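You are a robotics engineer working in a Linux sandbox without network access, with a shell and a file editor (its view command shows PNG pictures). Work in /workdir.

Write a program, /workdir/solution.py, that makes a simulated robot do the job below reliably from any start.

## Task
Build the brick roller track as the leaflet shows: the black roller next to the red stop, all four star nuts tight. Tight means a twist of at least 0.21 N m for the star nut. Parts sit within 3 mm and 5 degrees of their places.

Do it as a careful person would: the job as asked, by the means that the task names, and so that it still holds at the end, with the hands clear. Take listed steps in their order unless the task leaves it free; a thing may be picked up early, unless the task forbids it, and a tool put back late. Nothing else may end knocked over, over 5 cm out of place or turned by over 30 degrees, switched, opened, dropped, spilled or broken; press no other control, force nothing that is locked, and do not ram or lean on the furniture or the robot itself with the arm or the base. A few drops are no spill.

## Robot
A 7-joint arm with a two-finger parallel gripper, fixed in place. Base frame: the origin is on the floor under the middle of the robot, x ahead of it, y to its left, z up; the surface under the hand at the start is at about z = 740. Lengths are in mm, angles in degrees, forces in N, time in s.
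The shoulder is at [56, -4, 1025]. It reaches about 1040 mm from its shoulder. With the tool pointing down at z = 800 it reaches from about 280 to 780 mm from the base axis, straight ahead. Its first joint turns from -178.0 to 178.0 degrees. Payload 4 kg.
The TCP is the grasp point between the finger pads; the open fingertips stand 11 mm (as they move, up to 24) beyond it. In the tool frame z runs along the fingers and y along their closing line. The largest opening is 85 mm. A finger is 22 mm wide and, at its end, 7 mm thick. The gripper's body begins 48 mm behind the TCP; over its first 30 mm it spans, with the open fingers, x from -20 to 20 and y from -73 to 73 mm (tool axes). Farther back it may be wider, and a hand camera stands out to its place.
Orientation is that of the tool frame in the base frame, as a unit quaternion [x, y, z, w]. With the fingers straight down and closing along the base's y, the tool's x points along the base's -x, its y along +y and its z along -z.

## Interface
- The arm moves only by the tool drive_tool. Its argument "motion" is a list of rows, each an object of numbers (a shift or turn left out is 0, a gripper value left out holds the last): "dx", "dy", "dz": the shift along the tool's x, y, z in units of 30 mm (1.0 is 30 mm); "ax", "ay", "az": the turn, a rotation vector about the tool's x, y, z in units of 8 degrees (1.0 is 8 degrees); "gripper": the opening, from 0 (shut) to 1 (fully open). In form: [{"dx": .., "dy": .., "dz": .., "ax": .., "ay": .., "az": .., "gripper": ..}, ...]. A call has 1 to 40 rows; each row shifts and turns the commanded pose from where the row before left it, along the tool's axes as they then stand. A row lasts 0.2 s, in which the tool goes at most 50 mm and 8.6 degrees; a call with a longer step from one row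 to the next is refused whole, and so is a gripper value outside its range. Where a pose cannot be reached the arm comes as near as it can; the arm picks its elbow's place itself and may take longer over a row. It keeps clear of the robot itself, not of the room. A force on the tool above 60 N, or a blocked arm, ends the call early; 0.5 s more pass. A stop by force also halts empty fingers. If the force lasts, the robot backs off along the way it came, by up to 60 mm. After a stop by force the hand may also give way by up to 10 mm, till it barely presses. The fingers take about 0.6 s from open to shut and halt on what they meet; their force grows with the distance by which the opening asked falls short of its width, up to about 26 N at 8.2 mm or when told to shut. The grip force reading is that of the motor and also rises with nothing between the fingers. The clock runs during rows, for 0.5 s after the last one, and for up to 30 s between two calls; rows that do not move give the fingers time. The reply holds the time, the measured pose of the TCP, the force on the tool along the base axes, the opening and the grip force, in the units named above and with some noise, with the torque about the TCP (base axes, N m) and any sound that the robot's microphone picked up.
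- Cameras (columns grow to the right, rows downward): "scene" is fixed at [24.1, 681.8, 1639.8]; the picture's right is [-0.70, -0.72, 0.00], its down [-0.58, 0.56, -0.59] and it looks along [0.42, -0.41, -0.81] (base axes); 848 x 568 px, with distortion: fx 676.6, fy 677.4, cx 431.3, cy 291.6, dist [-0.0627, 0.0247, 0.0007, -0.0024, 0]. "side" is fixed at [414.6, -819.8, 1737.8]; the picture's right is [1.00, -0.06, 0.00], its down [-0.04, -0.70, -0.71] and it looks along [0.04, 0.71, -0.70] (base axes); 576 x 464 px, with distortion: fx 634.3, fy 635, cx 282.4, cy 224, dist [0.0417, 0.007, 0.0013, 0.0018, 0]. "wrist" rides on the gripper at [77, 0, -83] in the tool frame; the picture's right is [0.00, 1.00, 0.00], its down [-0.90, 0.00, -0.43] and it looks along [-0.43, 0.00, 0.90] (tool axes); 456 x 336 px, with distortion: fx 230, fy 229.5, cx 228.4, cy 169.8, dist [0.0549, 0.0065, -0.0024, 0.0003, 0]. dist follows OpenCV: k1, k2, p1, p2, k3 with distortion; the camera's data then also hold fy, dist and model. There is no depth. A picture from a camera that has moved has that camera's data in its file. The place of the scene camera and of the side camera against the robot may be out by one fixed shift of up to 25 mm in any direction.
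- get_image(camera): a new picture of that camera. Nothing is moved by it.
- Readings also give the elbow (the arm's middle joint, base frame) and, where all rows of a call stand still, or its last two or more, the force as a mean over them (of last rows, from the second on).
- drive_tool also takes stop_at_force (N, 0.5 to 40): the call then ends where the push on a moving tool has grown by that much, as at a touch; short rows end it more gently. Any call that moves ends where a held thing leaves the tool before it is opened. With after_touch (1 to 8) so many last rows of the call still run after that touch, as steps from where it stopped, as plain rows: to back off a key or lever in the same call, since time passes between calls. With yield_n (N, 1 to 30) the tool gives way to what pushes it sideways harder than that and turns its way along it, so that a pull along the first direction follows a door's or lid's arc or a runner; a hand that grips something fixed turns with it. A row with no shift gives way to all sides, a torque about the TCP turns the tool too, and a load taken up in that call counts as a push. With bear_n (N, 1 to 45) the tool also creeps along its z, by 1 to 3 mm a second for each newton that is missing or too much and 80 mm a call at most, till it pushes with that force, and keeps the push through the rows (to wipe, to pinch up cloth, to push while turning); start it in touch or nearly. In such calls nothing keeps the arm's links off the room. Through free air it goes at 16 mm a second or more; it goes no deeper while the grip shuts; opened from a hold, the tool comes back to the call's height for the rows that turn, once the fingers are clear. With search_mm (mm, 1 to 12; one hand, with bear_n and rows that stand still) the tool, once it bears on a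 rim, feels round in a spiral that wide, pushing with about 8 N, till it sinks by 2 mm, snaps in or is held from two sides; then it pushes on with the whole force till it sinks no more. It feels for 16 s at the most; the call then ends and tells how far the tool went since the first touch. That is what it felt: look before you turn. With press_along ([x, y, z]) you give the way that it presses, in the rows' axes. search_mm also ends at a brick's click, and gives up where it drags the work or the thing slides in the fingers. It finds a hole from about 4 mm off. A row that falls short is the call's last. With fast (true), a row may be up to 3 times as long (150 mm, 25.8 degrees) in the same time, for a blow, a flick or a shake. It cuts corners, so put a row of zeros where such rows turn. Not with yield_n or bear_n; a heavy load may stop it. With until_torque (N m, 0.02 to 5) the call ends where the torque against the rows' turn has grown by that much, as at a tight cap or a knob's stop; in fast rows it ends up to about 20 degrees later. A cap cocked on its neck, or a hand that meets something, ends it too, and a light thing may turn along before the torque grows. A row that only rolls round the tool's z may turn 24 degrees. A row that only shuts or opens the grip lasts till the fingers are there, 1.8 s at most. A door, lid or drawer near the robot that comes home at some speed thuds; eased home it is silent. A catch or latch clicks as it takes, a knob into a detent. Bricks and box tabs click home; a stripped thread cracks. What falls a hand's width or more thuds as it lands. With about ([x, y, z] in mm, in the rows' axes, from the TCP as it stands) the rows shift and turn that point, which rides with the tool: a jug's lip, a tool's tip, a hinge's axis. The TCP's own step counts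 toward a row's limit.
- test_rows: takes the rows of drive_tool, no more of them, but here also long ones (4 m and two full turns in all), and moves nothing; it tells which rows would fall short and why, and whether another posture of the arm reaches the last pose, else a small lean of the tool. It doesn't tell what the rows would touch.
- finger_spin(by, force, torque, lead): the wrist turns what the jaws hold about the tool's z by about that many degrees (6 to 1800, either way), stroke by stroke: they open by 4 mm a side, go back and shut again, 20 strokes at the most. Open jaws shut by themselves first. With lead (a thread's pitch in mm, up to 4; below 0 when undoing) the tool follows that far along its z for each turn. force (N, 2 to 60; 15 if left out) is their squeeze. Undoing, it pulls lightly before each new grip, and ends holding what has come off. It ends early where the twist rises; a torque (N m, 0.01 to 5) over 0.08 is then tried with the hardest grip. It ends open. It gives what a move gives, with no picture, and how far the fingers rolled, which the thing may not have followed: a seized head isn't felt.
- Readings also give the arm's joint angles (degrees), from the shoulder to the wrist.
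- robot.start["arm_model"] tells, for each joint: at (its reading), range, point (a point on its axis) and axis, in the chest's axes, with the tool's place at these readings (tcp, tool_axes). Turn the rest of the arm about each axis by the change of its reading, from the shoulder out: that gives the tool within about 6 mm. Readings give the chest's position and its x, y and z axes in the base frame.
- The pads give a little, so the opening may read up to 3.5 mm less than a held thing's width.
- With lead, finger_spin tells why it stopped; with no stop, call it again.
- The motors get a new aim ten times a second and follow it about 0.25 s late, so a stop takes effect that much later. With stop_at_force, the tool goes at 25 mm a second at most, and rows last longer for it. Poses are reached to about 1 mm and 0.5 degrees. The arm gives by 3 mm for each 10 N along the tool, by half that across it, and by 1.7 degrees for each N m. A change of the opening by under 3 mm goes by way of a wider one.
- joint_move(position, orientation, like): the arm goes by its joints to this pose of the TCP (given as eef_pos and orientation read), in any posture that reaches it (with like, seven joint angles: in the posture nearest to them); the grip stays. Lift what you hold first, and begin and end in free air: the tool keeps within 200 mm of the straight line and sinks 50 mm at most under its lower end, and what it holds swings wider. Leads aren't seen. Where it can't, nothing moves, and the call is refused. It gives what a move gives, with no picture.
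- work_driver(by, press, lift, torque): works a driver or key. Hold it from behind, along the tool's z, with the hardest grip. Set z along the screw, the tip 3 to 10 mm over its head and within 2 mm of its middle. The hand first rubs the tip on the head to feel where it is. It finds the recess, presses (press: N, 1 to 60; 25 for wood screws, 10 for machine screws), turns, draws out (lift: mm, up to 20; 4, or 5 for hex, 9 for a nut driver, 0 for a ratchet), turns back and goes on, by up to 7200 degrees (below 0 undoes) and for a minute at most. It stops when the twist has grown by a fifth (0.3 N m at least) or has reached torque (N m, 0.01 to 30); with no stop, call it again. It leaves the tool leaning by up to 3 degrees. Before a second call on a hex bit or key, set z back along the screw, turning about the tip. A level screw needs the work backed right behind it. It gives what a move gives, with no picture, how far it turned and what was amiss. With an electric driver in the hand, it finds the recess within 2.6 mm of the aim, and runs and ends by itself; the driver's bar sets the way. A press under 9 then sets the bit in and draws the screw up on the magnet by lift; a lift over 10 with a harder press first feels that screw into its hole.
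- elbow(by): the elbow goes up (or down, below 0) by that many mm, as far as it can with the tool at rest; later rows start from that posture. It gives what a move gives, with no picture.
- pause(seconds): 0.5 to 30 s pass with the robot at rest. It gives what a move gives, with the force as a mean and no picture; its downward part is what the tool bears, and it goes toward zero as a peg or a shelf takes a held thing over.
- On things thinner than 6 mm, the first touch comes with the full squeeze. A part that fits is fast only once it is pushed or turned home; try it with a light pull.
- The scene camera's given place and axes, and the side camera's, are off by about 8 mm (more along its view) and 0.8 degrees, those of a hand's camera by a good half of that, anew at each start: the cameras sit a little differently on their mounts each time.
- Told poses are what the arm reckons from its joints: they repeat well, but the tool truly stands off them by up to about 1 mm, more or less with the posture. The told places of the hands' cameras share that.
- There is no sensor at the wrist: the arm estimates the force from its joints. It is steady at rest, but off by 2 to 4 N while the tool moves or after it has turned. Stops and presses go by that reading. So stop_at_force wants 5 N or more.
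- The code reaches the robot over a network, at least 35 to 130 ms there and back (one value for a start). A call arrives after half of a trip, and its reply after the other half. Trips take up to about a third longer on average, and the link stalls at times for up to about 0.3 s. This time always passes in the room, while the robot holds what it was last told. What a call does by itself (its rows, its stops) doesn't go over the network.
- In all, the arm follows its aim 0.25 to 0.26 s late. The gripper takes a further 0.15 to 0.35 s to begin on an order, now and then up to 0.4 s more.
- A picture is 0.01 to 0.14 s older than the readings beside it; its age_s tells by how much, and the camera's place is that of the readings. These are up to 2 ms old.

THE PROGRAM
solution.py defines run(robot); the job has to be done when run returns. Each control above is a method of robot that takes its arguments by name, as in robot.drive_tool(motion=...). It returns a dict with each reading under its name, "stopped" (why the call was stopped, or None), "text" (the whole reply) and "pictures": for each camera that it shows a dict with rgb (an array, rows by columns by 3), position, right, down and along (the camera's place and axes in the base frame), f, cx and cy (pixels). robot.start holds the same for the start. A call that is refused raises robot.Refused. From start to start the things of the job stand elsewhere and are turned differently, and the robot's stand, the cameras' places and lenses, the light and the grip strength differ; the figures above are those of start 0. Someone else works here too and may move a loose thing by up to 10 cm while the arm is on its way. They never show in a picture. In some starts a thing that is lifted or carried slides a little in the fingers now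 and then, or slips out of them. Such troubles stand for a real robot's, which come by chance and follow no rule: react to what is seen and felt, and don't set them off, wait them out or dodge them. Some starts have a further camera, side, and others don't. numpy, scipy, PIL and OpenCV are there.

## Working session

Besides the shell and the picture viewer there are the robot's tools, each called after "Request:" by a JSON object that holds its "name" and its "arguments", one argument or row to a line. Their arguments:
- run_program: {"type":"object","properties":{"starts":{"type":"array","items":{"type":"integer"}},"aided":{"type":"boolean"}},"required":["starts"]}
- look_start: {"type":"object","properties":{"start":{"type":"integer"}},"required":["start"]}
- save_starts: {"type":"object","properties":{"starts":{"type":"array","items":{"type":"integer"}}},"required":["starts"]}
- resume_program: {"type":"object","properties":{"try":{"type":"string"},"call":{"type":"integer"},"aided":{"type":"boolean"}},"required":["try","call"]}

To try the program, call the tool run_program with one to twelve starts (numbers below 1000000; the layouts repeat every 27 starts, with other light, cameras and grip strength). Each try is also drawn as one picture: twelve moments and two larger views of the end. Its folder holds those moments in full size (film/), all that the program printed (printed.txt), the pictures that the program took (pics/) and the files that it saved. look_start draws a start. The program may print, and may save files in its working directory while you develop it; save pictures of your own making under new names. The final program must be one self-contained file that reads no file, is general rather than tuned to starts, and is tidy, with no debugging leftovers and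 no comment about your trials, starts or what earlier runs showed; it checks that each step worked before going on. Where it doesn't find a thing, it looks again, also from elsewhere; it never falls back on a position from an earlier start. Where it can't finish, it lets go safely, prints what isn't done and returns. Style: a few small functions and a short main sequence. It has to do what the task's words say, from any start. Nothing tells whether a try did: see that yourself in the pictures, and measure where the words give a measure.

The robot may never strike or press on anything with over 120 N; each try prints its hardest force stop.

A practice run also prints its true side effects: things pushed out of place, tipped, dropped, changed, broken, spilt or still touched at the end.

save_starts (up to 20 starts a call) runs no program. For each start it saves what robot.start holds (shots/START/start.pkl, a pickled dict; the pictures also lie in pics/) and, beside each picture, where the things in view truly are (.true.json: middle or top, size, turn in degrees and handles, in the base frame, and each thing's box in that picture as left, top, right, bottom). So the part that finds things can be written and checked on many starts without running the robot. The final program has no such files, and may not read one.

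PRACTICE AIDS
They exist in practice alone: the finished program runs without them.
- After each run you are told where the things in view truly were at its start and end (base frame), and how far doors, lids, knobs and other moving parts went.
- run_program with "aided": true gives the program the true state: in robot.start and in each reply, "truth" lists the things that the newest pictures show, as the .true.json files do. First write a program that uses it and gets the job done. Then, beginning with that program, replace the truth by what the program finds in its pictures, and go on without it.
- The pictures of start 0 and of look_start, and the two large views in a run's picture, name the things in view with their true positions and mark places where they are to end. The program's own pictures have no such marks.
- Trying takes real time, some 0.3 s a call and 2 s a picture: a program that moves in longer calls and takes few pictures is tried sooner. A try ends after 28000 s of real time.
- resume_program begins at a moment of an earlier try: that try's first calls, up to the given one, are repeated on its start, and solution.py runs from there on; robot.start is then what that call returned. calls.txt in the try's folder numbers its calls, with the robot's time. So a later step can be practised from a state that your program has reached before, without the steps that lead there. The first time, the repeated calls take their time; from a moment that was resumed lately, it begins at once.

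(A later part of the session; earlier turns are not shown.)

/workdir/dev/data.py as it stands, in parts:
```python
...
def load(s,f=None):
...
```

Request:
{"name": "run_program", "arguments": {
  "starts": [66,67,68,69,70,71,72,73,74,75,76,77]
}}

```text
start 66: the program ran to its end; ended at 2097 s after 1235 calls; force stops 0; side effects: none; picture: runs/052_start66/film.png
truly, at the start (base frame, mm): track bed middle [673.0, 272.0, 791.0], turned -92.0 degrees; slotted side plate middle [586.0, 472.0, 760.0], turned -1.0 degrees; keeper bar middle [568.0, 527.0, 745.0], turned 6.0 degrees; guide rail middle [669.0, 601.0, 747.0], turned -6.0 degrees; slotted side plate middle [572.0, 27.0, 760.0], turned 0.0 degrees; keeper bar middle [603.0, -32.0, 745.0], turned 1.0 degrees; guide rail middle [586.0, -80.0, 747.0], turned -2.0 degrees; steel roller middle [505.0, 251.0, 759.0], turned -90.0 degrees; steel roller middle [505.0, 199.0, 759.0], turned -90.0 degrees; steel roller middle [505.0, 147.0, 759.0], turned -90.0 degrees; steel roller middle [505.0, 353.0, 759.0], turned -90.0 degrees; brake roller middle [505.0, 303.0, 759.0], turned -90.0 degrees; end stop middle [545.0, 76.0, 775.0], turned -95.0 degrees; spacer middle [434.0, 618.0, 750.0], turned -162.0 degrees; spacer middle [440.0, 90.0, 750.0], turned 146.0 degrees; spacer middle [481.0, 595.0, 750.0], turned -87.0 degrees
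truly, at the end (base frame, mm): track bed middle [655.0, 271.0, 791.0], turned -93.0 degrees; slotted side plate middle [592.0, 274.0, 768.0], turned 87.0 degrees; keeper bar middle [593.0, 274.0, 793.0], turned 87.0 degrees; guide rail middle [593.0, 274.0, 825.0], turned 87.0 degrees; slotted side plate middle [717.0, 268.0, 768.0], turned 87.0 degrees; keeper bar middle [717.0, 268.0, 793.0], turned 87.0 degrees; guide rail middle [716.0, 267.0, 825.0], turned 87.0 degrees; steel roller middle [654.0, 271.0, 778.0], turned -93.0 degrees; steel roller middle [652.0, 219.0, 778.0], turned -93.0 degrees; steel roller middle [660.0, 375.0, 778.0], turned -93.0 degrees; steel roller middle [657.0, 323.0, 778.0], turned -93.0 degrees; brake roller middle [650.0, 168.0, 778.0], turned -93.0 degrees; end stop middle [647.0, 129.0, 783.0], turned -93.0 degrees; spacer middle [599.0, 409.0, 808.0], turned 108.0 degrees; spacer middle [586.0, 139.0, 808.0], turned 69.0 degrees; spacer middle [723.0, 402.0, 808.0], turned -120.0 degrees
The track is built.

start 67: the program ran to its end; ended at 2295 s after 1301 calls; force stops 0; side effects: none; picture: runs/052_start67/film.png
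truly, at the start (base frame, mm): track bed middle [678.0, 200.0, 791.0], turned -90.0 degrees; slotted side plate middle [597.0, 422.0, 760.0], turned 5.0 degrees; keeper bar middle [628.0, 479.0, 745.0], turned 1.0 degrees; guide rail middle [450.0, 654.0, 747.0], turned 88.0 degrees; slotted side plate middle [412.0, 221.0, 760.0], turned 91.0 degrees; keeper bar middle [673.0, -101.0, 745.0], turned -6.0 degrees; guide rail middle [671.0, -192.0, 747.0], turned -2.0 degrees; steel roller middle [505.0, 201.0, 759.0], turned -90.0 degrees; steel roller middle [505.0, 149.0, 759.0], turned -90.0 degrees; steel roller middle [505.0, 97.0, 759.0], turned -90.0 degrees; steel roller middle [505.0, 304.0, 759.0], turned -90.0 degrees; brake roller middle [505.0, 253.0, 759.0], turned -90.0 degrees; end stop middle [517.0, 36.0, 775.0], turned -78.0 degrees; spacer middle [568.0, 355.0, 750.0], turned -115.0 degrees; spacer middle [429.0, -43.0, 750.0], turned -23.0 degrees; spacer middle [852.0, 583.0, 750.0], turned 1.0 degrees
truly, at the end (base frame, mm): track bed middle [658.0, 198.0, 791.0], turned -91.0 degrees; slotted side plate middle [721.0, 197.0, 768.0], turned 89.0 degrees; keeper bar middle [595.0, 199.0, 793.0], turned 89.0 degrees; guide rail middle [719.0, 198.0, 825.0], turned 89.0 degrees; slotted side plate middle [595.0, 198.0, 768.0], turned 89.0 degrees; keeper bar middle [721.0, 198.0, 793.0], turned 89.0 degrees; guide rail middle [596.0, 199.0, 825.0], turned 89.0 degrees; steel roller middle [658.0, 198.0, 778.0], turned -91.0 degrees; steel roller middle [656.0, 146.0, 778.0], turned -90.0 degrees; steel roller middle [659.0, 301.0, 778.0], turned -91.0 degrees; steel roller middle [659.0, 249.0, 778.0], turned -91.0 degrees; brake roller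 middle [658.0, 93.0, 778.0], turned -91.0 degrees; end stop middle [657.0, 56.0, 783.0], turned -91.0 degrees; spacer middle [721.0, 333.0, 808.0], turned -136.0 degrees; spacer middle [719.0, 62.0, 808.0], turned -51.0 degrees; spacer middle [597.0, 334.0, 808.0], turned -67.0 degrees
Trouble: the roller is not where it was seen
Trouble: the spacer is not where it was seen
The track is built.

start 68: the program ran to its end; ended at 2229 s after 1273 calls; force stops 0; side effects: none; picture: runs/052_start68/film.png
truly, at the start (base frame, mm): track bed middle [569.0, 237.0, 791.0], turned -89.0 degrees; slotted side plate middle [478.0, 474.0, 760.0], turned -5.0 degrees; keeper bar middle [505.0, 533.0, 745.0], turned -1.0 degrees; guide rail middle [503.0, 582.0, 747.0], turned -2.0 degrees; slotted side plate middle [501.0, 30.0, 760.0], turned 2.0 degrees; keeper bar middle [479.0, -17.0, 745.0], turned -2.0 degrees; guide rail middle [551.0, -75.0, 747.0], turned -5.0 degrees; steel roller middle [405.0, 251.0, 759.0], turned -90.0 degrees; steel roller middle [405.0, 199.0, 759.0], turned -90.0 degrees; steel roller middle [405.0, 147.0, 759.0], turned -90.0 degrees; steel roller middle [405.0, 354.0, 759.0], turned -90.0 degrees; brake roller middle [405.0, 303.0, 759.0], turned -90.0 degrees; end stop middle [417.0, 105.0, 775.0], turned -90.0 degrees; spacer middle [631.0, 739.0, 750.0], turned 63.0 degrees; spacer middle [413.0, -220.0, 750.0], turned 88.0 degrees; spacer middle [753.0, 651.0, 750.0], turned 10.0 degrees
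truly, at the end (base frame, mm): track bed middle [552.0, 236.0, 791.0], turned -89.0 degrees; slotted side plate middle [615.0, 238.0, 768.0], turned 91.0 degrees; keeper bar middle [614.0, 238.0, 793.0], turned 91.0 degrees; guide rail middle [613.0, 238.0, 825.0], turned 91.0 degrees; slotted side plate middle [489.0, 235.0, 768.0], turned 91.0 degrees; keeper bar middle [490.0, 235.0, 793.0], turned 91.0 degrees; guide rail middle [490.0, 236.0, 825.0], turned 91.0 degrees; steel roller middle [552.0, 236.0, 778.0], turned -89.0 degrees; steel roller middle [552.0, 185.0, 778.0], turned -89.0 degrees; steel roller middle [550.0, 341.0, 778.0], turned -89.0 degrees; steel roller middle [551.0, 288.0, 778.0], turned -89.0 degrees; brake roller middle [553.0, 133.0, 778.0], turned -89.0 degrees; end stop middle [555.0, 94.0, 783.0], turned -89.0 degrees; spacer middle [488.0, 370.0, 808.0], turned -19.0 degrees; spacer middle [616.0, 103.0, 808.0], turned 102.0 degrees; spacer middle [611.0, 372.0, 808.0], turned -78.0 degrees
The track is built.

start 69: the program ran to its end; ended at 2413 s after 1341 calls; force stops 0; side effects: none; picture: runs/052_start69/film.png
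truly, at the start (base frame, mm): track bed middle [625.0, 292.0, 791.0], turned -89.0 degrees; slotted side plate middle [526.0, 546.0, 760.0], turned -7.0 degrees; keeper bar middle [577.0, 779.0, 745.0], turned 178.0 degrees; guide rail middle [589.0, 621.0, 747.0], turned 8.0 degrees; slotted side plate middle [635.0, 60.0, 760.0], turned 0.0 degrees; keeper bar middle [558.0, 14.0, 745.0], turned 2.0 degrees; guide rail middle [556.0, -34.0, 747.0], turned 0.0 degrees; steel roller middle [455.0, 301.0, 759.0], turned -90.0 degrees; steel roller middle [455.0, 249.0, 759.0], turned -90.0 degrees; steel roller middle [455.0, 197.0, 759.0], turned -90.0 degrees; steel roller middle [455.0, 404.0, 759.0], turned -90.0 degrees; brake roller middle [455.0, 353.0, 759.0], turned -90.0 degrees; end stop middle [443.0, 123.0, 775.0], turned -100.0 degrees; spacer middle [600.0, 701.0, 750.0], turned 128.0 degrees; spacer middle [517.0, 129.0, 750.0], turned 141.0 degrees; spacer middle [409.0, 492.0, 750.0], turned 104.0 degrees
truly, at the end (base frame, mm): track bed middle [601.0, 290.0, 791.0], turned -90.0 degrees; slotted side plate middle [664.0, 291.0, 768.0], turned 90.0 degrees; keeper bar middle [663.0, 291.0, 793.0], turned -90.0 degrees; guide rail middle [663.0, 291.0, 825.0], turned 90.0 degrees; slotted side plate middle [539.0, 291.0, 768.0], turned 90.0 degrees; keeper bar middle [540.0, 291.0, 793.0], turned 90.0 degrees; guide rail middle [540.0, 290.0, 825.0], turned 90.0 degrees; steel roller middle [602.0, 291.0, 778.0], turned -90.0 degrees; steel roller middle [601.0, 239.0, 778.0], turned -90.0 degrees; steel roller middle [601.0, 394.0, 778.0], turned -90.0 degrees; steel roller middle [601.0, 342.0, 778.0], turned -90.0 degrees; brake roller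 middle [601.0, 186.0, 778.0], turned -90.0 degrees; end stop middle [602.0, 148.0, 783.0], turned -90.0 degrees; spacer middle [539.0, 425.0, 808.0], turned 40.0 degrees; spacer middle [540.0, 155.0, 808.0], turned 75.0 degrees; spacer middle [663.0, 155.0, 808.0], turned 68.0 degrees
Trouble: the keeper bar is not between the fingers
Trouble: stopped in row 1: the held thing left the tool; the commanded pose is now the measured one
Trouble: the keeper bar is not where it was seen
The track is built.

start 70: the program ran to its end; ended at 2178 s after 1221 calls; force stops 0; side effects: none; picture: runs/052_start70/film.png
truly, at the start (base frame, mm): track bed middle [575.0, 171.0, 791.0], turned -87.0 degrees; slotted side plate middle [471.0, 389.0, 760.0], turned 1.0 degrees; keeper bar middle [532.0, 433.0, 745.0], turned -1.0 degrees; guide rail middle [353.0, 608.0, 747.0], turned -104.0 degrees; slotted side plate middle [480.0, -61.0, 760.0], turned -3.0 degrees; keeper bar middle [479.0, -127.0, 745.0], turned -1.0 degrees; guide rail middle [501.0, -170.0, 747.0], turned -1.0 degrees; steel roller middle [405.0, 151.0, 759.0], turned -90.0 degrees; steel roller middle [405.0, 99.0, 759.0], turned -90.0 degrees; steel roller middle [405.0, 47.0, 759.0], turned -90.0 degrees; steel roller middle [405.0, 254.0, 759.0], turned -90.0 degrees; brake roller middle [405.0, 203.0, 759.0], turned -90.0 degrees; end stop middle [411.0, -8.0, 775.0], turned -76.0 degrees; spacer middle [752.0, 560.0, 750.0], turned 91.0 degrees; spacer middle [358.0, -226.0, 750.0], turned 112.0 degrees; spacer middle [645.0, 634.0, 750.0], turned -5.0 degrees
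truly, at the end (base frame, mm): track bed middle [554.0, 170.0, 791.0], turned -88.0 degrees; slotted side plate middle [491.0, 169.0, 768.0], turned 92.0 degrees; keeper bar middle [492.0, 169.0, 793.0], turned 92.0 degrees; guide rail middle [616.0, 172.0, 825.0], turned -88.0 degrees; slotted side plate middle [616.0, 173.0, 768.0], turned 92.0 degrees; keeper bar middle [616.0, 173.0, 793.0], turned 92.0 degrees; guide rail middle [492.0, 168.0, 825.0], turned 92.0 degrees; steel roller middle [554.0, 171.0, 778.0], turned -89.0 degrees; steel roller middle [555.0, 119.0, 778.0], turned -88.0 degrees; steel roller middle [551.0, 275.0, 778.0], turned -88.0 degrees; steel roller middle [552.0, 223.0, 778.0], turned -88.0 degrees; brake roller middle [557.0, 67.0, 778.0], turned -88.0 degrees; end stop middle [559.0, 29.0, 783.0], turned -88.0 degrees; spacer middle [612.0, 308.0, 808.0], turned 3.0 degrees; spacer middle [496.0, 34.0, 808.0], turned 127.0 degrees; spacer middle [488.0, 304.0, 808.0], turned -94.0 degrees
The track is built.

start 71: the program ran to its end; ended at 2394 s after 1387 calls; force stops 0; side effects: none; picture: runs/052_start71/film.png
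truly, at the start (base frame, mm): track bed middle [622.0, 265.0, 791.0], turned -91.0 degrees; slotted side plate middle [543.0, 468.0, 760.0], turned 3.0 degrees; keeper bar middle [543.0, 527.0, 745.0], turned 4.0 degrees; guide rail middle [548.0, 575.0, 747.0], turned 0.0 degrees; slotted side plate middle [574.0, 7.0, 760.0], turned 0.0 degrees; keeper bar middle [541.0, -39.0, 745.0], turned 1.0 degrees; guide rail middle [606.0, -89.0, 747.0], turned -5.0 degrees; steel roller middle [455.0, 251.0, 759.0], turned -90.0 degrees; steel roller middle [455.0, 199.0, 759.0], turned -90.0 degrees; steel roller middle [455.0, 147.0, 759.0], turned -90.0 degrees; steel roller middle [455.0, 354.0, 759.0], turned -90.0 degrees; brake roller middle [455.0, 303.0, 759.0], turned -90.0 degrees; end stop middle [415.0, 61.0, 775.0], turned -92.0 degrees; spacer middle [496.0, 89.0, 750.0], turned -178.0 degrees; spacer middle [414.0, 618.0, 750.0], turned 95.0 degrees; spacer middle [391.0, -181.0, 750.0], turned -113.0 degrees
truly, at the end (base frame, mm): track bed middle [602.0, 264.0, 791.0], turned -91.0 degrees; slotted side plate middle [539.0, 266.0, 768.0], turned 89.0 degrees; keeper bar middle [540.0, 265.0, 793.0], turned 89.0 degrees; guide rail middle [540.0, 266.0, 825.0], turned 89.0 degrees; slotted side plate middle [664.0, 264.0, 768.0], turned 89.0 degrees; keeper bar middle [664.0, 264.0, 793.0], turned 89.0 degrees; guide rail middle [664.0, 264.0, 825.0], turned 89.0 degrees; steel roller middle [602.0, 265.0, 778.0], turned -91.0 degrees; steel roller middle [601.0, 213.0, 778.0], turned -91.0 degrees; steel roller middle [604.0, 369.0, 778.0], turned -91.0 degrees; steel roller middle [603.0, 317.0, 778.0], turned -91.0 degrees; brake roller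 middle [600.0, 160.0, 778.0], turned -91.0 degrees; end stop middle [600.0, 123.0, 783.0], turned -91.0 degrees; spacer middle [542.0, 401.0, 808.0], turned -37.0 degrees; spacer middle [537.0, 130.0, 808.0], turned 145.0 degrees; spacer middle [667.0, 399.0, 808.0], turned 7.0 degrees
Trouble: the keeper bar is not where it was seen
Trouble: the keeper bar does not go down
Trouble: the keeper bar is not where it was seen
The track is built.

start 72: the program ran to its end; ended at 2636 s after 1528 calls; force stops 0; side effects: none; picture: runs/052_start72/film.png
truly, at the start (base frame, mm): track bed middle [615.0, 271.0, 791.0], turned -89.0 degrees; slotted side plate middle [538.0, 482.0, 760.0], turned 2.0 degrees; keeper bar middle [558.0, 535.0, 745.0], turned -3.0 degrees; guide rail middle [548.0, 575.0, 747.0], turned 0.0 degrees; slotted side plate middle [526.0, 24.0, 760.0], turned 6.0 degrees; keeper bar middle [548.0, -25.0, 745.0], turned 0.0 degrees; guide rail middle [545.0, -89.0, 747.0], turned -9.0 degrees; steel roller middle [455.0, 251.0, 759.0], turned -90.0 degrees; steel roller middle [455.0, 199.0, 759.0], turned -90.0 degrees; steel roller middle [455.0, 147.0, 759.0], turned -90.0 degrees; steel roller middle [455.0, 354.0, 759.0], turned -90.0 degrees; brake roller middle [455.0, 303.0, 759.0], turned -90.0 degrees; end stop middle [421.0, 98.0, 775.0], turned -84.0 degrees; spacer middle [736.0, 703.0, 750.0], turned 173.0 degrees; spacer middle [561.0, -192.0, 750.0], turned -142.0 degrees; spacer middle [643.0, 620.0, 750.0], turned 145.0 degrees
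truly, at the end (base frame, mm): track bed middle [599.0, 271.0, 791.0], turned -89.0 degrees; slotted side plate middle [536.0, 270.0, 768.0], turned 91.0 degrees; keeper bar middle [537.0, 271.0, 793.0], turned 91.0 degrees; guide rail middle [537.0, 271.0, 825.0], turned 91.0 degrees; slotted side plate middle [662.0, 272.0, 768.0], turned 91.0 degrees; keeper bar middle [662.0, 272.0, 793.0], turned 91.0 degrees; guide rail middle [661.0, 272.0, 825.0], turned 91.0 degrees; steel roller middle [600.0, 272.0, 778.0], turned -89.0 degrees; steel roller middle [601.0, 220.0, 778.0], turned -89.0 degrees; steel roller middle [599.0, 376.0, 778.0], turned -89.0 degrees; steel roller middle [599.0, 324.0, 778.0], turned -89.0 degrees; brake roller middle [601.0, 168.0, 778.0], turned 91.0 degrees; end stop middle [601.0, 129.0, 783.0], turned -89.0 degrees; spacer middle [536.0, 406.0, 808.0], turned 81.0 degrees; spacer middle [663.0, 137.0, 808.0], turned -135.0 degrees; spacer middle [659.0, 407.0, 808.0], turned 54.0 degrees
Trouble: stopped in row 8: the held thing left the tool; the commanded pose is now the measured one
Trouble: no roller was found
Trouble: no roller was found
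Trouble: no roller was found
The track is built.

start 73: the program ran to its end; ended at 2219 s after 1291 calls; force stops 0; side effects: none; picture: runs/052_start73/film.png
truly, at the start (base frame, mm): track bed middle [670.0, 199.0, 791.0], turned -91.0 degrees; slotted side plate middle [564.0, 416.0, 760.0], turned -2.0 degrees; keeper bar middle [582.0, 463.0, 745.0], turned -2.0 degrees; guide rail middle [621.0, 530.0, 747.0], turned -5.0 degrees; slotted side plate middle [577.0, -16.0, 760.0], turned -2.0 degrees; keeper bar middle [609.0, -80.0, 745.0], turned -177.0 degrees; guide rail middle [615.0, -121.0, 747.0], turned 0.0 degrees; steel roller middle [505.0, 201.0, 759.0], turned -90.0 degrees; steel roller middle [505.0, 149.0, 759.0], turned -90.0 degrees; steel roller middle [505.0, 97.0, 759.0], turned -90.0 degrees; steel roller middle [505.0, 304.0, 759.0], turned -90.0 degrees; brake roller middle [505.0, 253.0, 759.0], turned -90.0 degrees; end stop middle [504.0, 44.0, 775.0], turned -84.0 degrees; spacer middle [621.0, 596.0, 750.0], turned -116.0 degrees; spacer middle [754.0, -229.0, 750.0], turned -92.0 degrees; spacer middle [584.0, 623.0, 750.0], turned 179.0 degrees
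truly, at the end (base frame, mm): track bed middle [649.0, 198.0, 791.0], turned -92.0 degrees; slotted side plate middle [711.0, 196.0, 768.0], turned 88.0 degrees; keeper bar middle [586.0, 200.0, 793.0], turned 88.0 degrees; guide rail middle [710.0, 197.0, 825.0], turned 88.0 degrees; slotted side plate middle [586.0, 200.0, 768.0], turned 88.0 degrees; keeper bar middle [711.0, 197.0, 793.0], turned -91.0 degrees; guide rail middle [587.0, 199.0, 825.0], turned 88.0 degrees; steel roller middle [649.0, 198.0, 778.0], turned -92.0 degrees; steel roller middle [648.0, 146.0, 778.0], turned -92.0 degrees; steel roller middle [651.0, 302.0, 778.0], turned -91.0 degrees; steel roller middle [650.0, 250.0, 778.0], turned -91.0 degrees; brake roller middle [646.0, 94.0, 778.0], turned -92.0 degrees; end stop middle [646.0, 56.0, 783.0], turned -92.0 degrees; spacer middle [714.0, 331.0, 808.0], turned 155.0 degrees; spacer middle [708.0, 62.0, 808.0], turned -86.0 degrees; spacer middle [590.0, 334.0, 808.0], turned 46.0 degrees
Trouble: the spacer is not where it was seen
The track is built.

start 74: the program ran to its end; ended at 2177 s after 1246 calls; force stops 0; side effects: none; picture: runs/052_start74/film.png
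truly, at the start (base frame, mm): track bed middle [616.0, 285.0, 791.0], turned -89.0 degrees; slotted side plate middle [539.0, 489.0, 760.0], turned -1.0 degrees; keeper bar middle [534.0, 536.0, 745.0], turned 0.0 degrees; guide rail middle [548.0, 575.0, 747.0], turned 0.0 degrees; slotted side plate middle [517.0, 43.0, 760.0], turned -1.0 degrees; keeper bar middle [518.0, -39.0, 745.0], turned -2.0 degrees; guide rail middle [673.0, -248.0, 747.0], turned 178.0 degrees; steel roller middle [455.0, 251.0, 759.0], turned -90.0 degrees; steel roller middle [455.0, 199.0, 759.0], turned -90.0 degrees; steel roller middle [455.0, 147.0, 759.0], turned -90.0 degrees; steel roller middle [455.0, 354.0, 759.0], turned -90.0 degrees; brake roller middle [455.0, 303.0, 759.0], turned -90.0 degrees; end stop middle [452.0, 87.0, 775.0], turned -104.0 degrees; spacer middle [409.0, 775.0, 750.0], turned -31.0 degrees; spacer middle [504.0, -135.0, 750.0], turned 1.0 degrees; spacer middle [462.0, 450.0, 750.0], turned -56.0 degrees
truly, at the end (base frame, mm): track bed middle [601.0, 285.0, 791.0], turned -88.0 degrees; slotted side plate middle [539.0, 284.0, 768.0], turned 92.0 degrees; keeper bar middle [539.0, 283.0, 793.0], turned 92.0 degrees; guide rail middle [540.0, 284.0, 825.0], turned 92.0 degrees; slotted side plate middle [664.0, 287.0, 768.0], turned 92.0 degrees; keeper bar middle [663.0, 287.0, 793.0], turned 92.0 degrees; guide rail middle [663.0, 287.0, 825.0], turned -89.0 degrees; steel roller middle [603.0, 234.0, 778.0], turned -88.0 degrees; steel roller middle [599.0, 338.0, 778.0], turned -88.0 degrees; steel roller middle [598.0, 390.0, 778.0], turned -88.0 degrees; steel roller middle [601.0, 285.0, 778.0], turned -88.0 degrees; brake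 roller middle [603.0, 181.0, 778.0], turned -88.0 degrees; end stop middle [605.0, 143.0, 783.0], turned -88.0 degrees; spacer middle [535.0, 419.0, 808.0], turned -119.0 degrees; spacer middle [667.0, 151.0, 808.0], turned 11.0 degrees; spacer middle [543.0, 149.0, 808.0], turned -65.0 degrees
The track is built.

start 75: the program ran to its end; ended at 2239 s after 1233 calls; force stops 0; side effects: none; picture: runs/052_start75/film.png
truly, at the start (base frame, mm): track bed middle [570.0, 201.0, 791.0], turned -89.0 degrees; slotted side plate middle [564.0, 438.0, 760.0], turned -180.0 degrees; keeper bar middle [471.0, 483.0, 745.0], turned 4.0 degrees; guide rail middle [531.0, 532.0, 747.0], turned 180.0 degrees; slotted side plate middle [590.0, -308.0, 760.0], turned -6.0 degrees; keeper bar middle [490.0, -74.0, 745.0], turned -5.0 degrees; guide rail middle [498.0, -125.0, 747.0], turned 0.0 degrees; steel roller middle [405.0, 201.0, 759.0], turned -90.0 degrees; steel roller middle [405.0, 149.0, 759.0], turned -90.0 degrees; steel roller middle [405.0, 97.0, 759.0], turned -90.0 degrees; steel roller middle [405.0, 303.0, 759.0], turned -90.0 degrees; brake roller middle [405.0, 253.0, 759.0], turned -90.0 degrees; end stop middle [366.0, 8.0, 775.0], turned -130.0 degrees; spacer middle [364.0, 634.0, 750.0], turned -141.0 degrees; spacer middle [401.0, -180.0, 750.0], turned -9.0 degrees; spacer middle [449.0, 634.0, 750.0], turned -93.0 degrees
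truly, at the end (base frame, mm): track bed middle [552.0, 200.0, 791.0], turned -90.0 degrees; slotted side plate middle [490.0, 200.0, 768.0], turned -90.0 degrees; keeper bar middle [614.0, 201.0, 793.0], turned 90.0 degrees; guide rail middle [614.0, 201.0, 825.0], turned -90.0 degrees; slotted side plate middle [615.0, 201.0, 768.0], turned 90.0 degrees; keeper bar middle [491.0, 200.0, 793.0], turned 90.0 degrees; guide rail middle [491.0, 200.0, 825.0], turned 90.0 degrees; steel roller middle [553.0, 201.0, 778.0], turned -90.0 degrees; steel roller middle [553.0, 149.0, 778.0], turned -90.0 degrees; steel roller middle [551.0, 305.0, 778.0], turned -90.0 degrees; steel roller middle [552.0, 252.0, 778.0], turned -89.0 degrees; brake roller middle [553.0, 96.0, 778.0], turned -89.0 degrees; end stop middle [554.0, 58.0, 783.0], turned -89.0 degrees; spacer middle [490.0, 335.0, 808.0], turned 127.0 degrees; spacer middle [616.0, 66.0, 808.0], turned 4.0 degrees; spacer middle [614.0, 336.0, 808.0], turned 176.0 degrees
The track is built.

start 76: the program ran to its end; ended at 2208 s after 1227 calls; force stops 0; side effects: none; picture: runs/052_start76/film.png
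truly, at the start (base frame, mm): track bed middle [628.0, 250.0, 791.0], turned -90.0 degrees; slotted side plate middle [538.0, 489.0, 760.0], turned 179.0 degrees; keeper bar middle [564.0, 532.0, 745.0], turned 1.0 degrees; guide rail middle [535.0, 578.0, 747.0], turned 2.0 degrees; slotted side plate middle [524.0, 41.0, 760.0], turned 1.0 degrees; keeper bar middle [606.0, -28.0, 745.0], turned 3.0 degrees; guide rail middle [550.0, -93.0, 747.0], turned 9.0 degrees; steel roller middle [455.0, 251.0, 759.0], turned -90.0 degrees; steel roller middle [455.0, 199.0, 759.0], turned -90.0 degrees; steel roller middle [455.0, 147.0, 759.0], turned -90.0 degrees; steel roller middle [455.0, 354.0, 759.0], turned -90.0 degrees; brake roller middle [455.0, 303.0, 759.0], turned -90.0 degrees; end stop middle [435.0, 98.0, 775.0], turned -90.0 degrees; spacer middle [375.0, 431.0, 750.0], turned 40.0 degrees; spacer middle [506.0, -246.0, 750.0], turned -24.0 degrees; spacer middle [531.0, 445.0, 750.0], turned -128.0 degrees
truly, at the end (base frame, mm): track bed middle [598.0, 249.0, 791.0], turned -90.0 degrees; slotted side plate middle [661.0, 248.0, 768.0], turned -90.0 degrees; keeper bar middle [537.0, 250.0, 793.0], turned 90.0 degrees; guide rail middle [536.0, 250.0, 825.0], turned 89.0 degrees; slotted side plate middle [536.0, 249.0, 768.0], turned 90.0 degrees; keeper bar middle [661.0, 249.0, 793.0], turned 90.0 degrees; guide rail middle [660.0, 248.0, 825.0], turned 89.0 degrees; steel roller middle [599.0, 249.0, 778.0], turned -90.0 degrees; steel roller middle [598.0, 197.0, 778.0], turned -90.0 degrees; steel roller middle [599.0, 353.0, 778.0], turned -90.0 degrees; steel roller middle [599.0, 301.0, 778.0], turned -90.0 degrees; brake roller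 middle [597.0, 144.0, 778.0], turned -90.0 degrees; end stop middle [598.0, 108.0, 783.0], turned -90.0 degrees; spacer middle [661.0, 383.0, 808.0], turned -57.0 degrees; spacer middle [659.0, 113.0, 808.0], turned 17.0 degrees; spacer middle [536.0, 114.0, 808.0], turned 146.0 degrees
The track is built.

start 77: the program ran to its end; ended at 2078 s after 1198 calls; force stops 0; side effects: none; picture: runs/052_start77/film.png
truly, at the start (base frame, mm): track bed middle [623.0, 184.0, 791.0], turned -90.0 degrees; slotted side plate middle [543.0, 435.0, 760.0], turned -1.0 degrees; keeper bar middle [547.0, 472.0, 745.0], turned 0.0 degrees; guide rail middle [535.0, 552.0, 747.0], turned 4.0 degrees; slotted side plate middle [548.0, -23.0, 760.0], turned -2.0 degrees; keeper bar middle [543.0, -66.0, 745.0], turned 3.0 degrees; guide rail middle [558.0, -142.0, 747.0], turned -2.0 degrees; steel roller middle [455.0, 201.0, 759.0], turned -90.0 degrees; steel roller middle [455.0, 149.0, 759.0], turned -90.0 degrees; steel roller middle [455.0, 97.0, 759.0], turned -90.0 degrees; steel roller middle [455.0, 303.0, 759.0], turned -90.0 degrees; brake roller middle [455.0, 253.0, 759.0], turned -90.0 degrees; end stop middle [476.0, 20.0, 775.0], turned -84.0 degrees; spacer middle [428.0, 360.0, 750.0], turned -6.0 degrees; spacer middle [365.0, -121.0, 750.0], turned 33.0 degrees; spacer middle [447.0, 619.0, 750.0], turned -81.0 degrees
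truly, at the end (base frame, mm): track bed middle [601.0, 183.0, 791.0], turned -91.0 degrees; slotted side plate middle [663.0, 181.0, 768.0], turned 89.0 degrees; keeper bar middle [663.0, 182.0, 793.0], turned 89.0 degrees; guide rail middle [662.0, 182.0, 825.0], turned 89.0 degrees; slotted side plate middle [538.0, 183.0, 768.0], turned 89.0 degrees; keeper bar middle [538.0, 183.0, 793.0], turned 90.0 degrees; guide rail middle [539.0, 183.0, 825.0], turned 89.0 degrees; steel roller middle [601.0, 182.0, 778.0], turned -91.0 degrees; steel roller middle [600.0, 130.0, 778.0], turned -91.0 degrees; steel roller middle [602.0, 287.0, 778.0], turned -91.0 degrees; steel roller middle [601.0, 234.0, 778.0], turned -91.0 degrees; brake roller middle [599.0, 78.0, 778.0], turned -91.0 degrees; end stop middle [599.0, 41.0, 783.0], turned -91.0 degrees; spacer middle [663.0, 317.0, 808.0], turned -107.0 degrees; spacer middle [537.0, 48.0, 808.0], turned -41.0 degrees; spacer middle [540.0, 318.0, 808.0], turned -175.0 degrees
The track is built.
```

```bash
cd /workdir/dev; cat > t40.py <<'E'
import numpy as np
# bed x y yaw | plates | keepers | rails | steel rollers | brake | stop | spacers   (true end positions)
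D={66:"655 271 -93|592 274 717 268|593 274 717 268|593 274 716 267|654 271 652 219 660 375 657 323|650 168|647 129|599 409 586 139 723 402",
67:"658 198 -91|721 197 595 198|595 199 721 198|719 198 596 199|658 198 656 146 659 301 659 249|658 93|657 56|721 333 719 62 597 334",
68:"552 236 -89|615 238 489 235|614 238 490 235|613 238 490 236|552 236 552 185 550 341 551 288|553 133|555 94|488 370 616 103 611 372",
69:"601 290 -90|664 291 539 291|663 291 540 291|663 291 540 290|602 291 601 239 601 394 601 342|601 186|602 148|539 425 540 155 663 155",
70:"554 170 -88|491 169 616 173|492 169 616 173|616 172 492 168|554 171 555 119 551 275 552 223|557 67|559 29|612 308 496 34 488 304",
71:"602 264 -91|539 266 664 264|540 265 664 264|540 266 664 264|602 265 601 213 604 369 603 317|600 160|600 123|542 401 537 130 667 399",
72:"599 271 -89|536 270 662 272|537 271 662 272|537 271 661 272|600 272 601 220 599 376 599 324|601 168|601 129|536 406 663 137 659 407",
73:"649 198 -92|711 196 586 200|586 200 711 197|710 197 587 199|649 198 648 146 651 302 650 250|646 94|646 56|714 331 708 62 590 334",
74:"601 285 -88|539 284 664 287|539 283 663 287|540 284 663 287|603 234 599 338 598 390 601 285|603 181|605 143|535 419 667 151 543 149",
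75:"552 200 -90|490 200 615 201|614 201 491 200|614 201 491 200|553 201 553 149 551 305 552 252|553 96|554 58|490 335 616 66 614 336",
76:"598 249 -90|661 248 536 249|537 250 661 249|536 250 660 248|599 249 598 197 599 353 599 301|597 144|598 108|661 383 659 113 536 114",
77:"601 183 -91|663 181 538 183|663 182 538 183|662 182 539 183|601 182 600 130 602 287 601 234|599 78|599 41|663 317 537 48 540 318"}
S=[[(0,62),(0,-62)]]*3+[[(52,0),(0,0),(-52,0),(-104,0)],[(104,0)],[(142,0)],[(x,y) for x in(135,-135) for y in(62,-62)]]
def check(D):
  for s,t in D.items():
    g=[np.array(x.split(),float) for x in t.split('|')]; best=None
    for a in np.radians(g[0][2]+np.linspace(-.5,.5,11)):   # the bed's turn is told to a whole degree
        R=np.array([[np.cos(a),-np.sin(a)],[np.sin(a),np.cos(a)]])
        e=[np.linalg.norm(((p.reshape(-1,2)-g[0][:2])@R)[:,None]-np.array(q),axis=2).min(1) for p,q in zip(g[1:],S)]
        c=sum((x**2).sum() for x in e)
        if best is None or c<best[0]: best=c,[round(float(x.max()),1) for x in e]
    print(s,best[1])
if __name__=='__main__': check(D)
E
python3 t40.py; ls ../runs/052_start72/pics | tail -3; python3 - <<'E'
import cv2,glob,numpy as np,re
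T=[]
for s in range(66,78):
    d=f'/workdir/runs/052_start{s}'
    P=sorted(glob.glob(d+'/pics/*wrist*.png'),key=lambda p:int(re.search(r'/(\d+)_',p.split('pics')[1])[1]))
    im=cv2.imread(P[-2]); im=np.clip(255*(im/255.)**0.7,0,255).astype(np.uint8)[:260,20:436].copy(); cv2.putText(im,str(s),(4,18),0,.6,(255,255,255),2); T.append(im)
    calls=[l.split()[-1] for l in open(d+'/calls.txt')]
    runs=[len(m[0]) for m in re.finditer('d{100,}',''.join(c[0] for c in calls))]
    print(s,runs)
cv2.imwrite('a.png',np.vstack([np.hstack(T[i:i+4]) for i in (0,4,8)]))
E
```

```text
66 [1.1, 0.2, 1.3, 1.0, 0.9, 0.8, 1.0]
67 [1.1, 1.1, 1.1, 1.5, 1.4, 0.2, 0.6]
68 [1.4, 0.9, 1.4, 1.3, 1.3, 0.5, 1.0]
69 [1.3, 1.5, 1.0, 1.4, 0.2, 0.8, 0.8]
70 [1.3, 1.2, 0.2, 1.1, 1.0, 1.2, 1.2]
71 [1.4, 1.1, 1.1, 1.0, 0.2, 1.1, 1.3]
72 [1.0, 1.0, 0.8, 1.7, 1.2, 0.3, 1.0]
73 [1.1, 1.1, 1.2, 0.7, 0.3, 0.7, 0.8]
74 [1.1, 0.3, 1.2, 1.2, 0.9, 0.1, 0.8]
75 [1.1, 1.1, 1.1, 1.4, 0.1, 0.8, 1.3]
76 [1.2, 1.1, 0.6, 1.0, 1.0, 1.4, 1.0]
77 [1.4, 1.2, 1.1, 1.1, 1.4, 0.5, 1.5]
856_wrist.png
859_wrist.json
859_wrist.png
66 [154, 139, 160, 172]
67 [145, 139, 148, 139]
68 [151, 172, 151, 163]
69 [139, 151, 151, 145]
70 [151, 151, 151, 139]
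71 [139, 139, 139, 154]
72 [139, 139, 139, 139]
73 [145, 151, 157, 157]
74 [157, 157, 151, 157]
75 [157, 145, 151, 157]
76 [151, 151, 145, 157]
77 [139, 157, 139, 145]
```

View /workdir/dev/a.png

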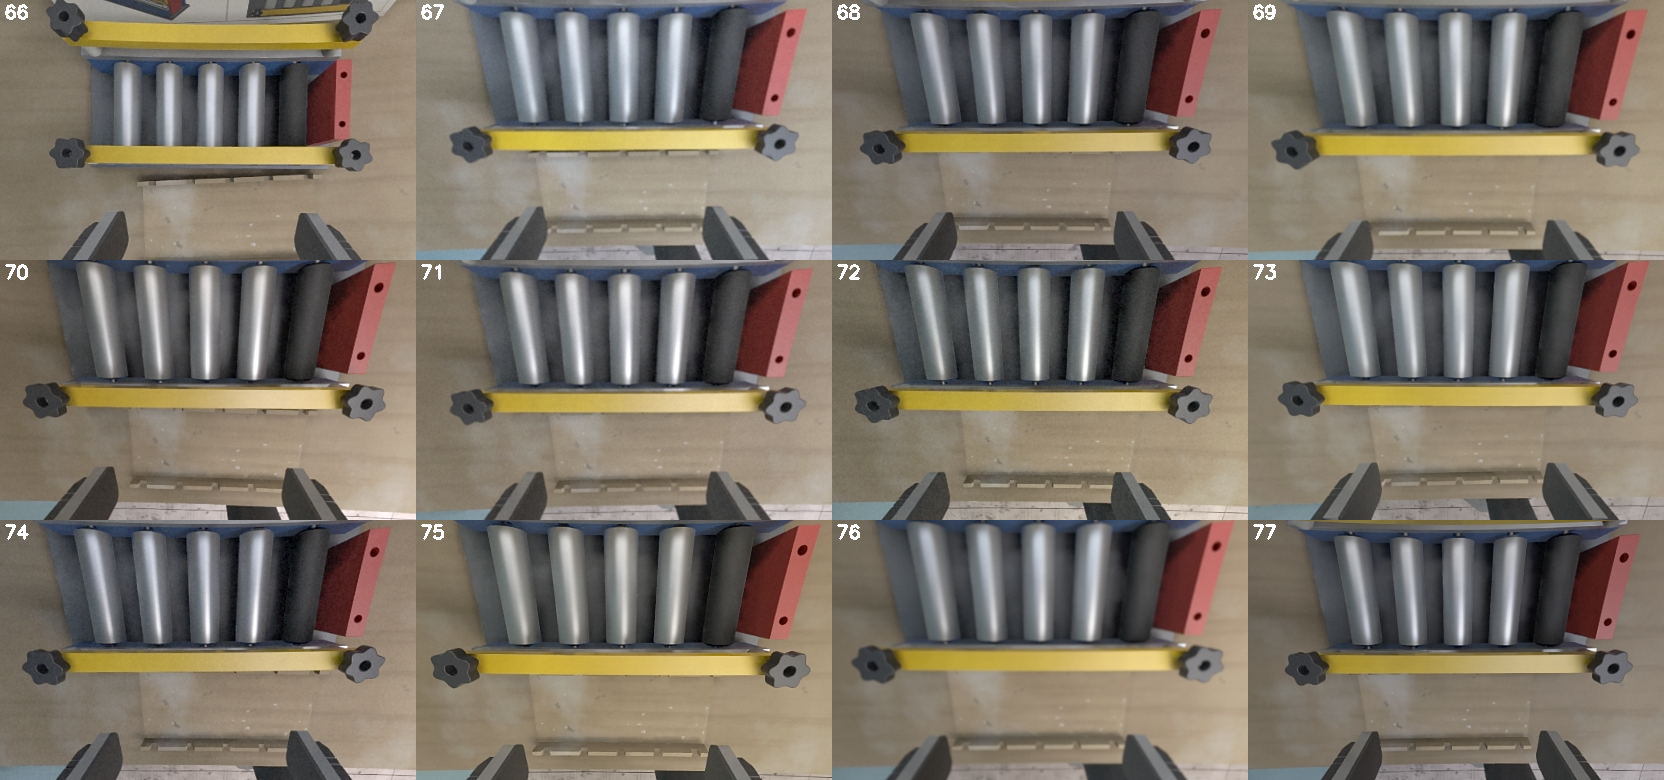

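```bash
cd /workdir/dev; cat > t41.py <<'E'
"""contact sheet of the wrist pictures of an unaided run: RUN first last [step]"""
import cv2,glob,numpy as np,re,sys,json
def pics(run):
    d=f'/workdir/runs/{run}'
    return sorted(glob.glob(d+'/pics/*wrist*.png'),key=lambda p:int(re.search(r'/(\d+)_',p.split('pics')[1])[1]))
def sheet(P,cols=6,f=0.6):
    T=[]
    for p in P:
        im=cv2.imread(p); im=np.clip(255*(im/255.)**0.7,0,255).astype(np.uint8); im=cv2.resize(im,None,fx=f,fy=f,interpolation=cv2.INTER_AREA); cv2.putText(im,p.split('/')[-1][:3],(4,18),0,.6,(255,255,255),2); T.append(im)
    T+=[T[0]*0]*(-len(T)%cols)
    cv2.imwrite('a.png',np.vstack([np.hstack(T[i:i+cols]) for i in range(0,len(T),cols)]))
if __name__=='__main__':
    P=pics(sys.argv[1])
    if len(sys.argv)==2:
        print(len(P))
        for i,p in enumerate(P):
            j=json.load(open(p[:-3]+'json')); z=j['position'][2]
            if z>1120: print(i,end=' ')
    else: sheet([P[int(i)] for i in sys.argv[2:]])
E
for s in 67 69 71 72; do python3 t41.py 052_start$s; echo; done
```

```text
222
0 1 2 3 4 5 6 7 8 9 62 63 64 65 66 67 68 69 70 107 108 109 110 111 112 113 114 115 
224
1 2 3 4 5 6 7 8 9 81 82 83 84 85 86 87 88 89 103 104 105 106 107 108 109 110 111 
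250
0 1 2 3 4 5 6 7 8 9 74 75 76 77 78 79 80 81 82 102 103 104 105 106 107 108 109 110 123 124 125 126 127 128 129 130 131 
295
0 1 2 3 4 5 6 7 8 9 46 47 48 49 50 51 52 53 54 75 76 77 78 79 80 81 82 83 109 110 111 112 113 114 115 116 117 133 134 135 136 137 138 139 140 141 
```

```bash
cd /workdir/dev; python3 t41.py 052_start72 43 45 47 48 49 52 55 56 60 61 62 63 65 66 68 70 72 74 90 93 97 100 104 107 124 128 148 150 153 156; cp a.png b.png; python3 t41.py 052_start71 73 75 92 96 97 98 99 100 101 104 112 117 119 120 121 122 125 133 138 140 142 144 146 148
```

```text
(no output)
```

View /workdir/dev/b.png

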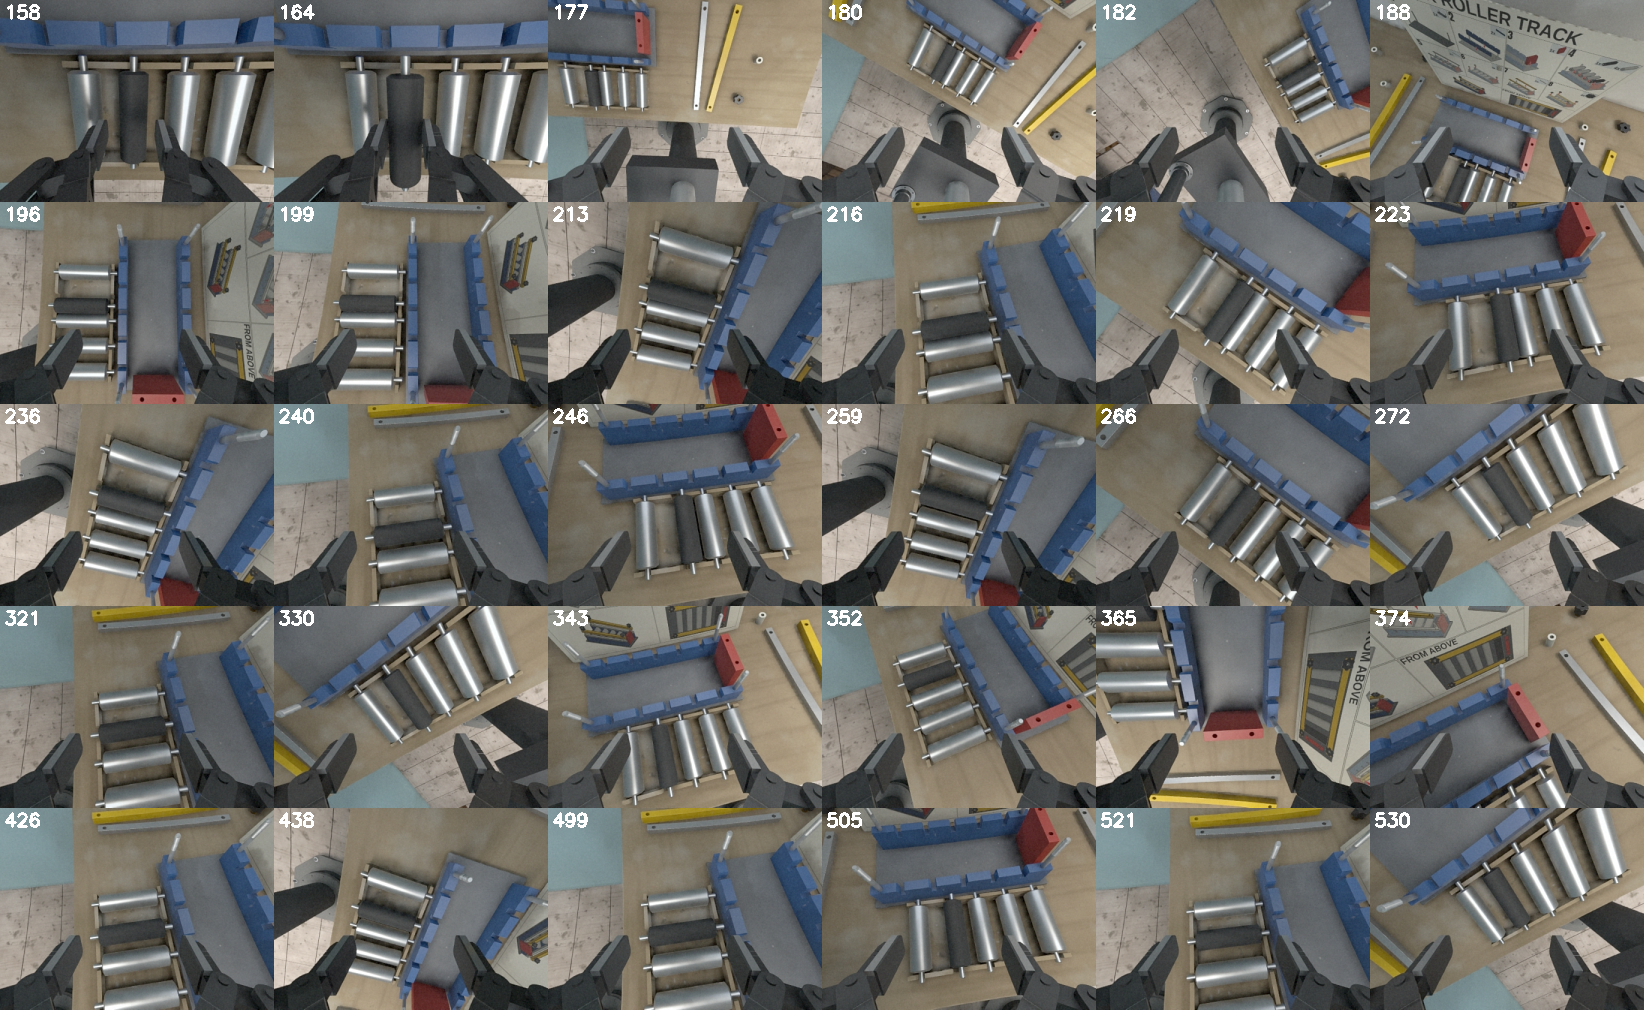

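View /workdir/dev/a.png

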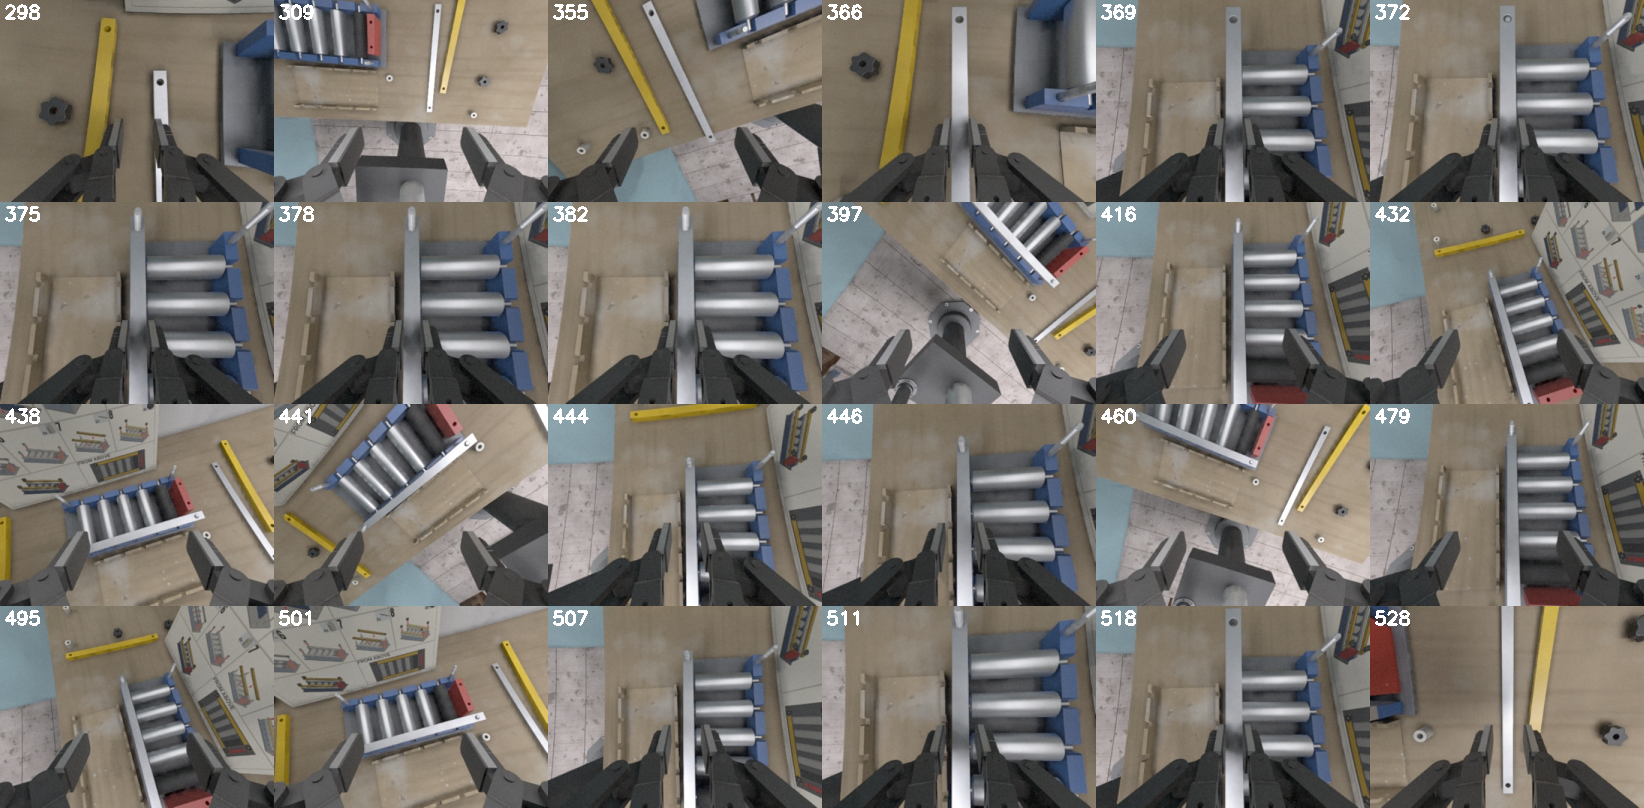

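```bash
cd /workdir; cmp solution.py dev/prog.py && echo same; wc solution.py; ls; ls runs 2>/dev/null | tail -20
```

```text
same
 1749 10752 81263 solution.py
data
dev
pics
runs
shots
solution.py
src
start0
044_start61
044_start62
044_start63
046_start54
047_start54
048_start54
050_start62
051_start62
052_start66
052_start67
052_start68
052_start69
052_start70
052_start71
052_start72
052_start73
052_start74
052_start75
052_start76
052_start77
```

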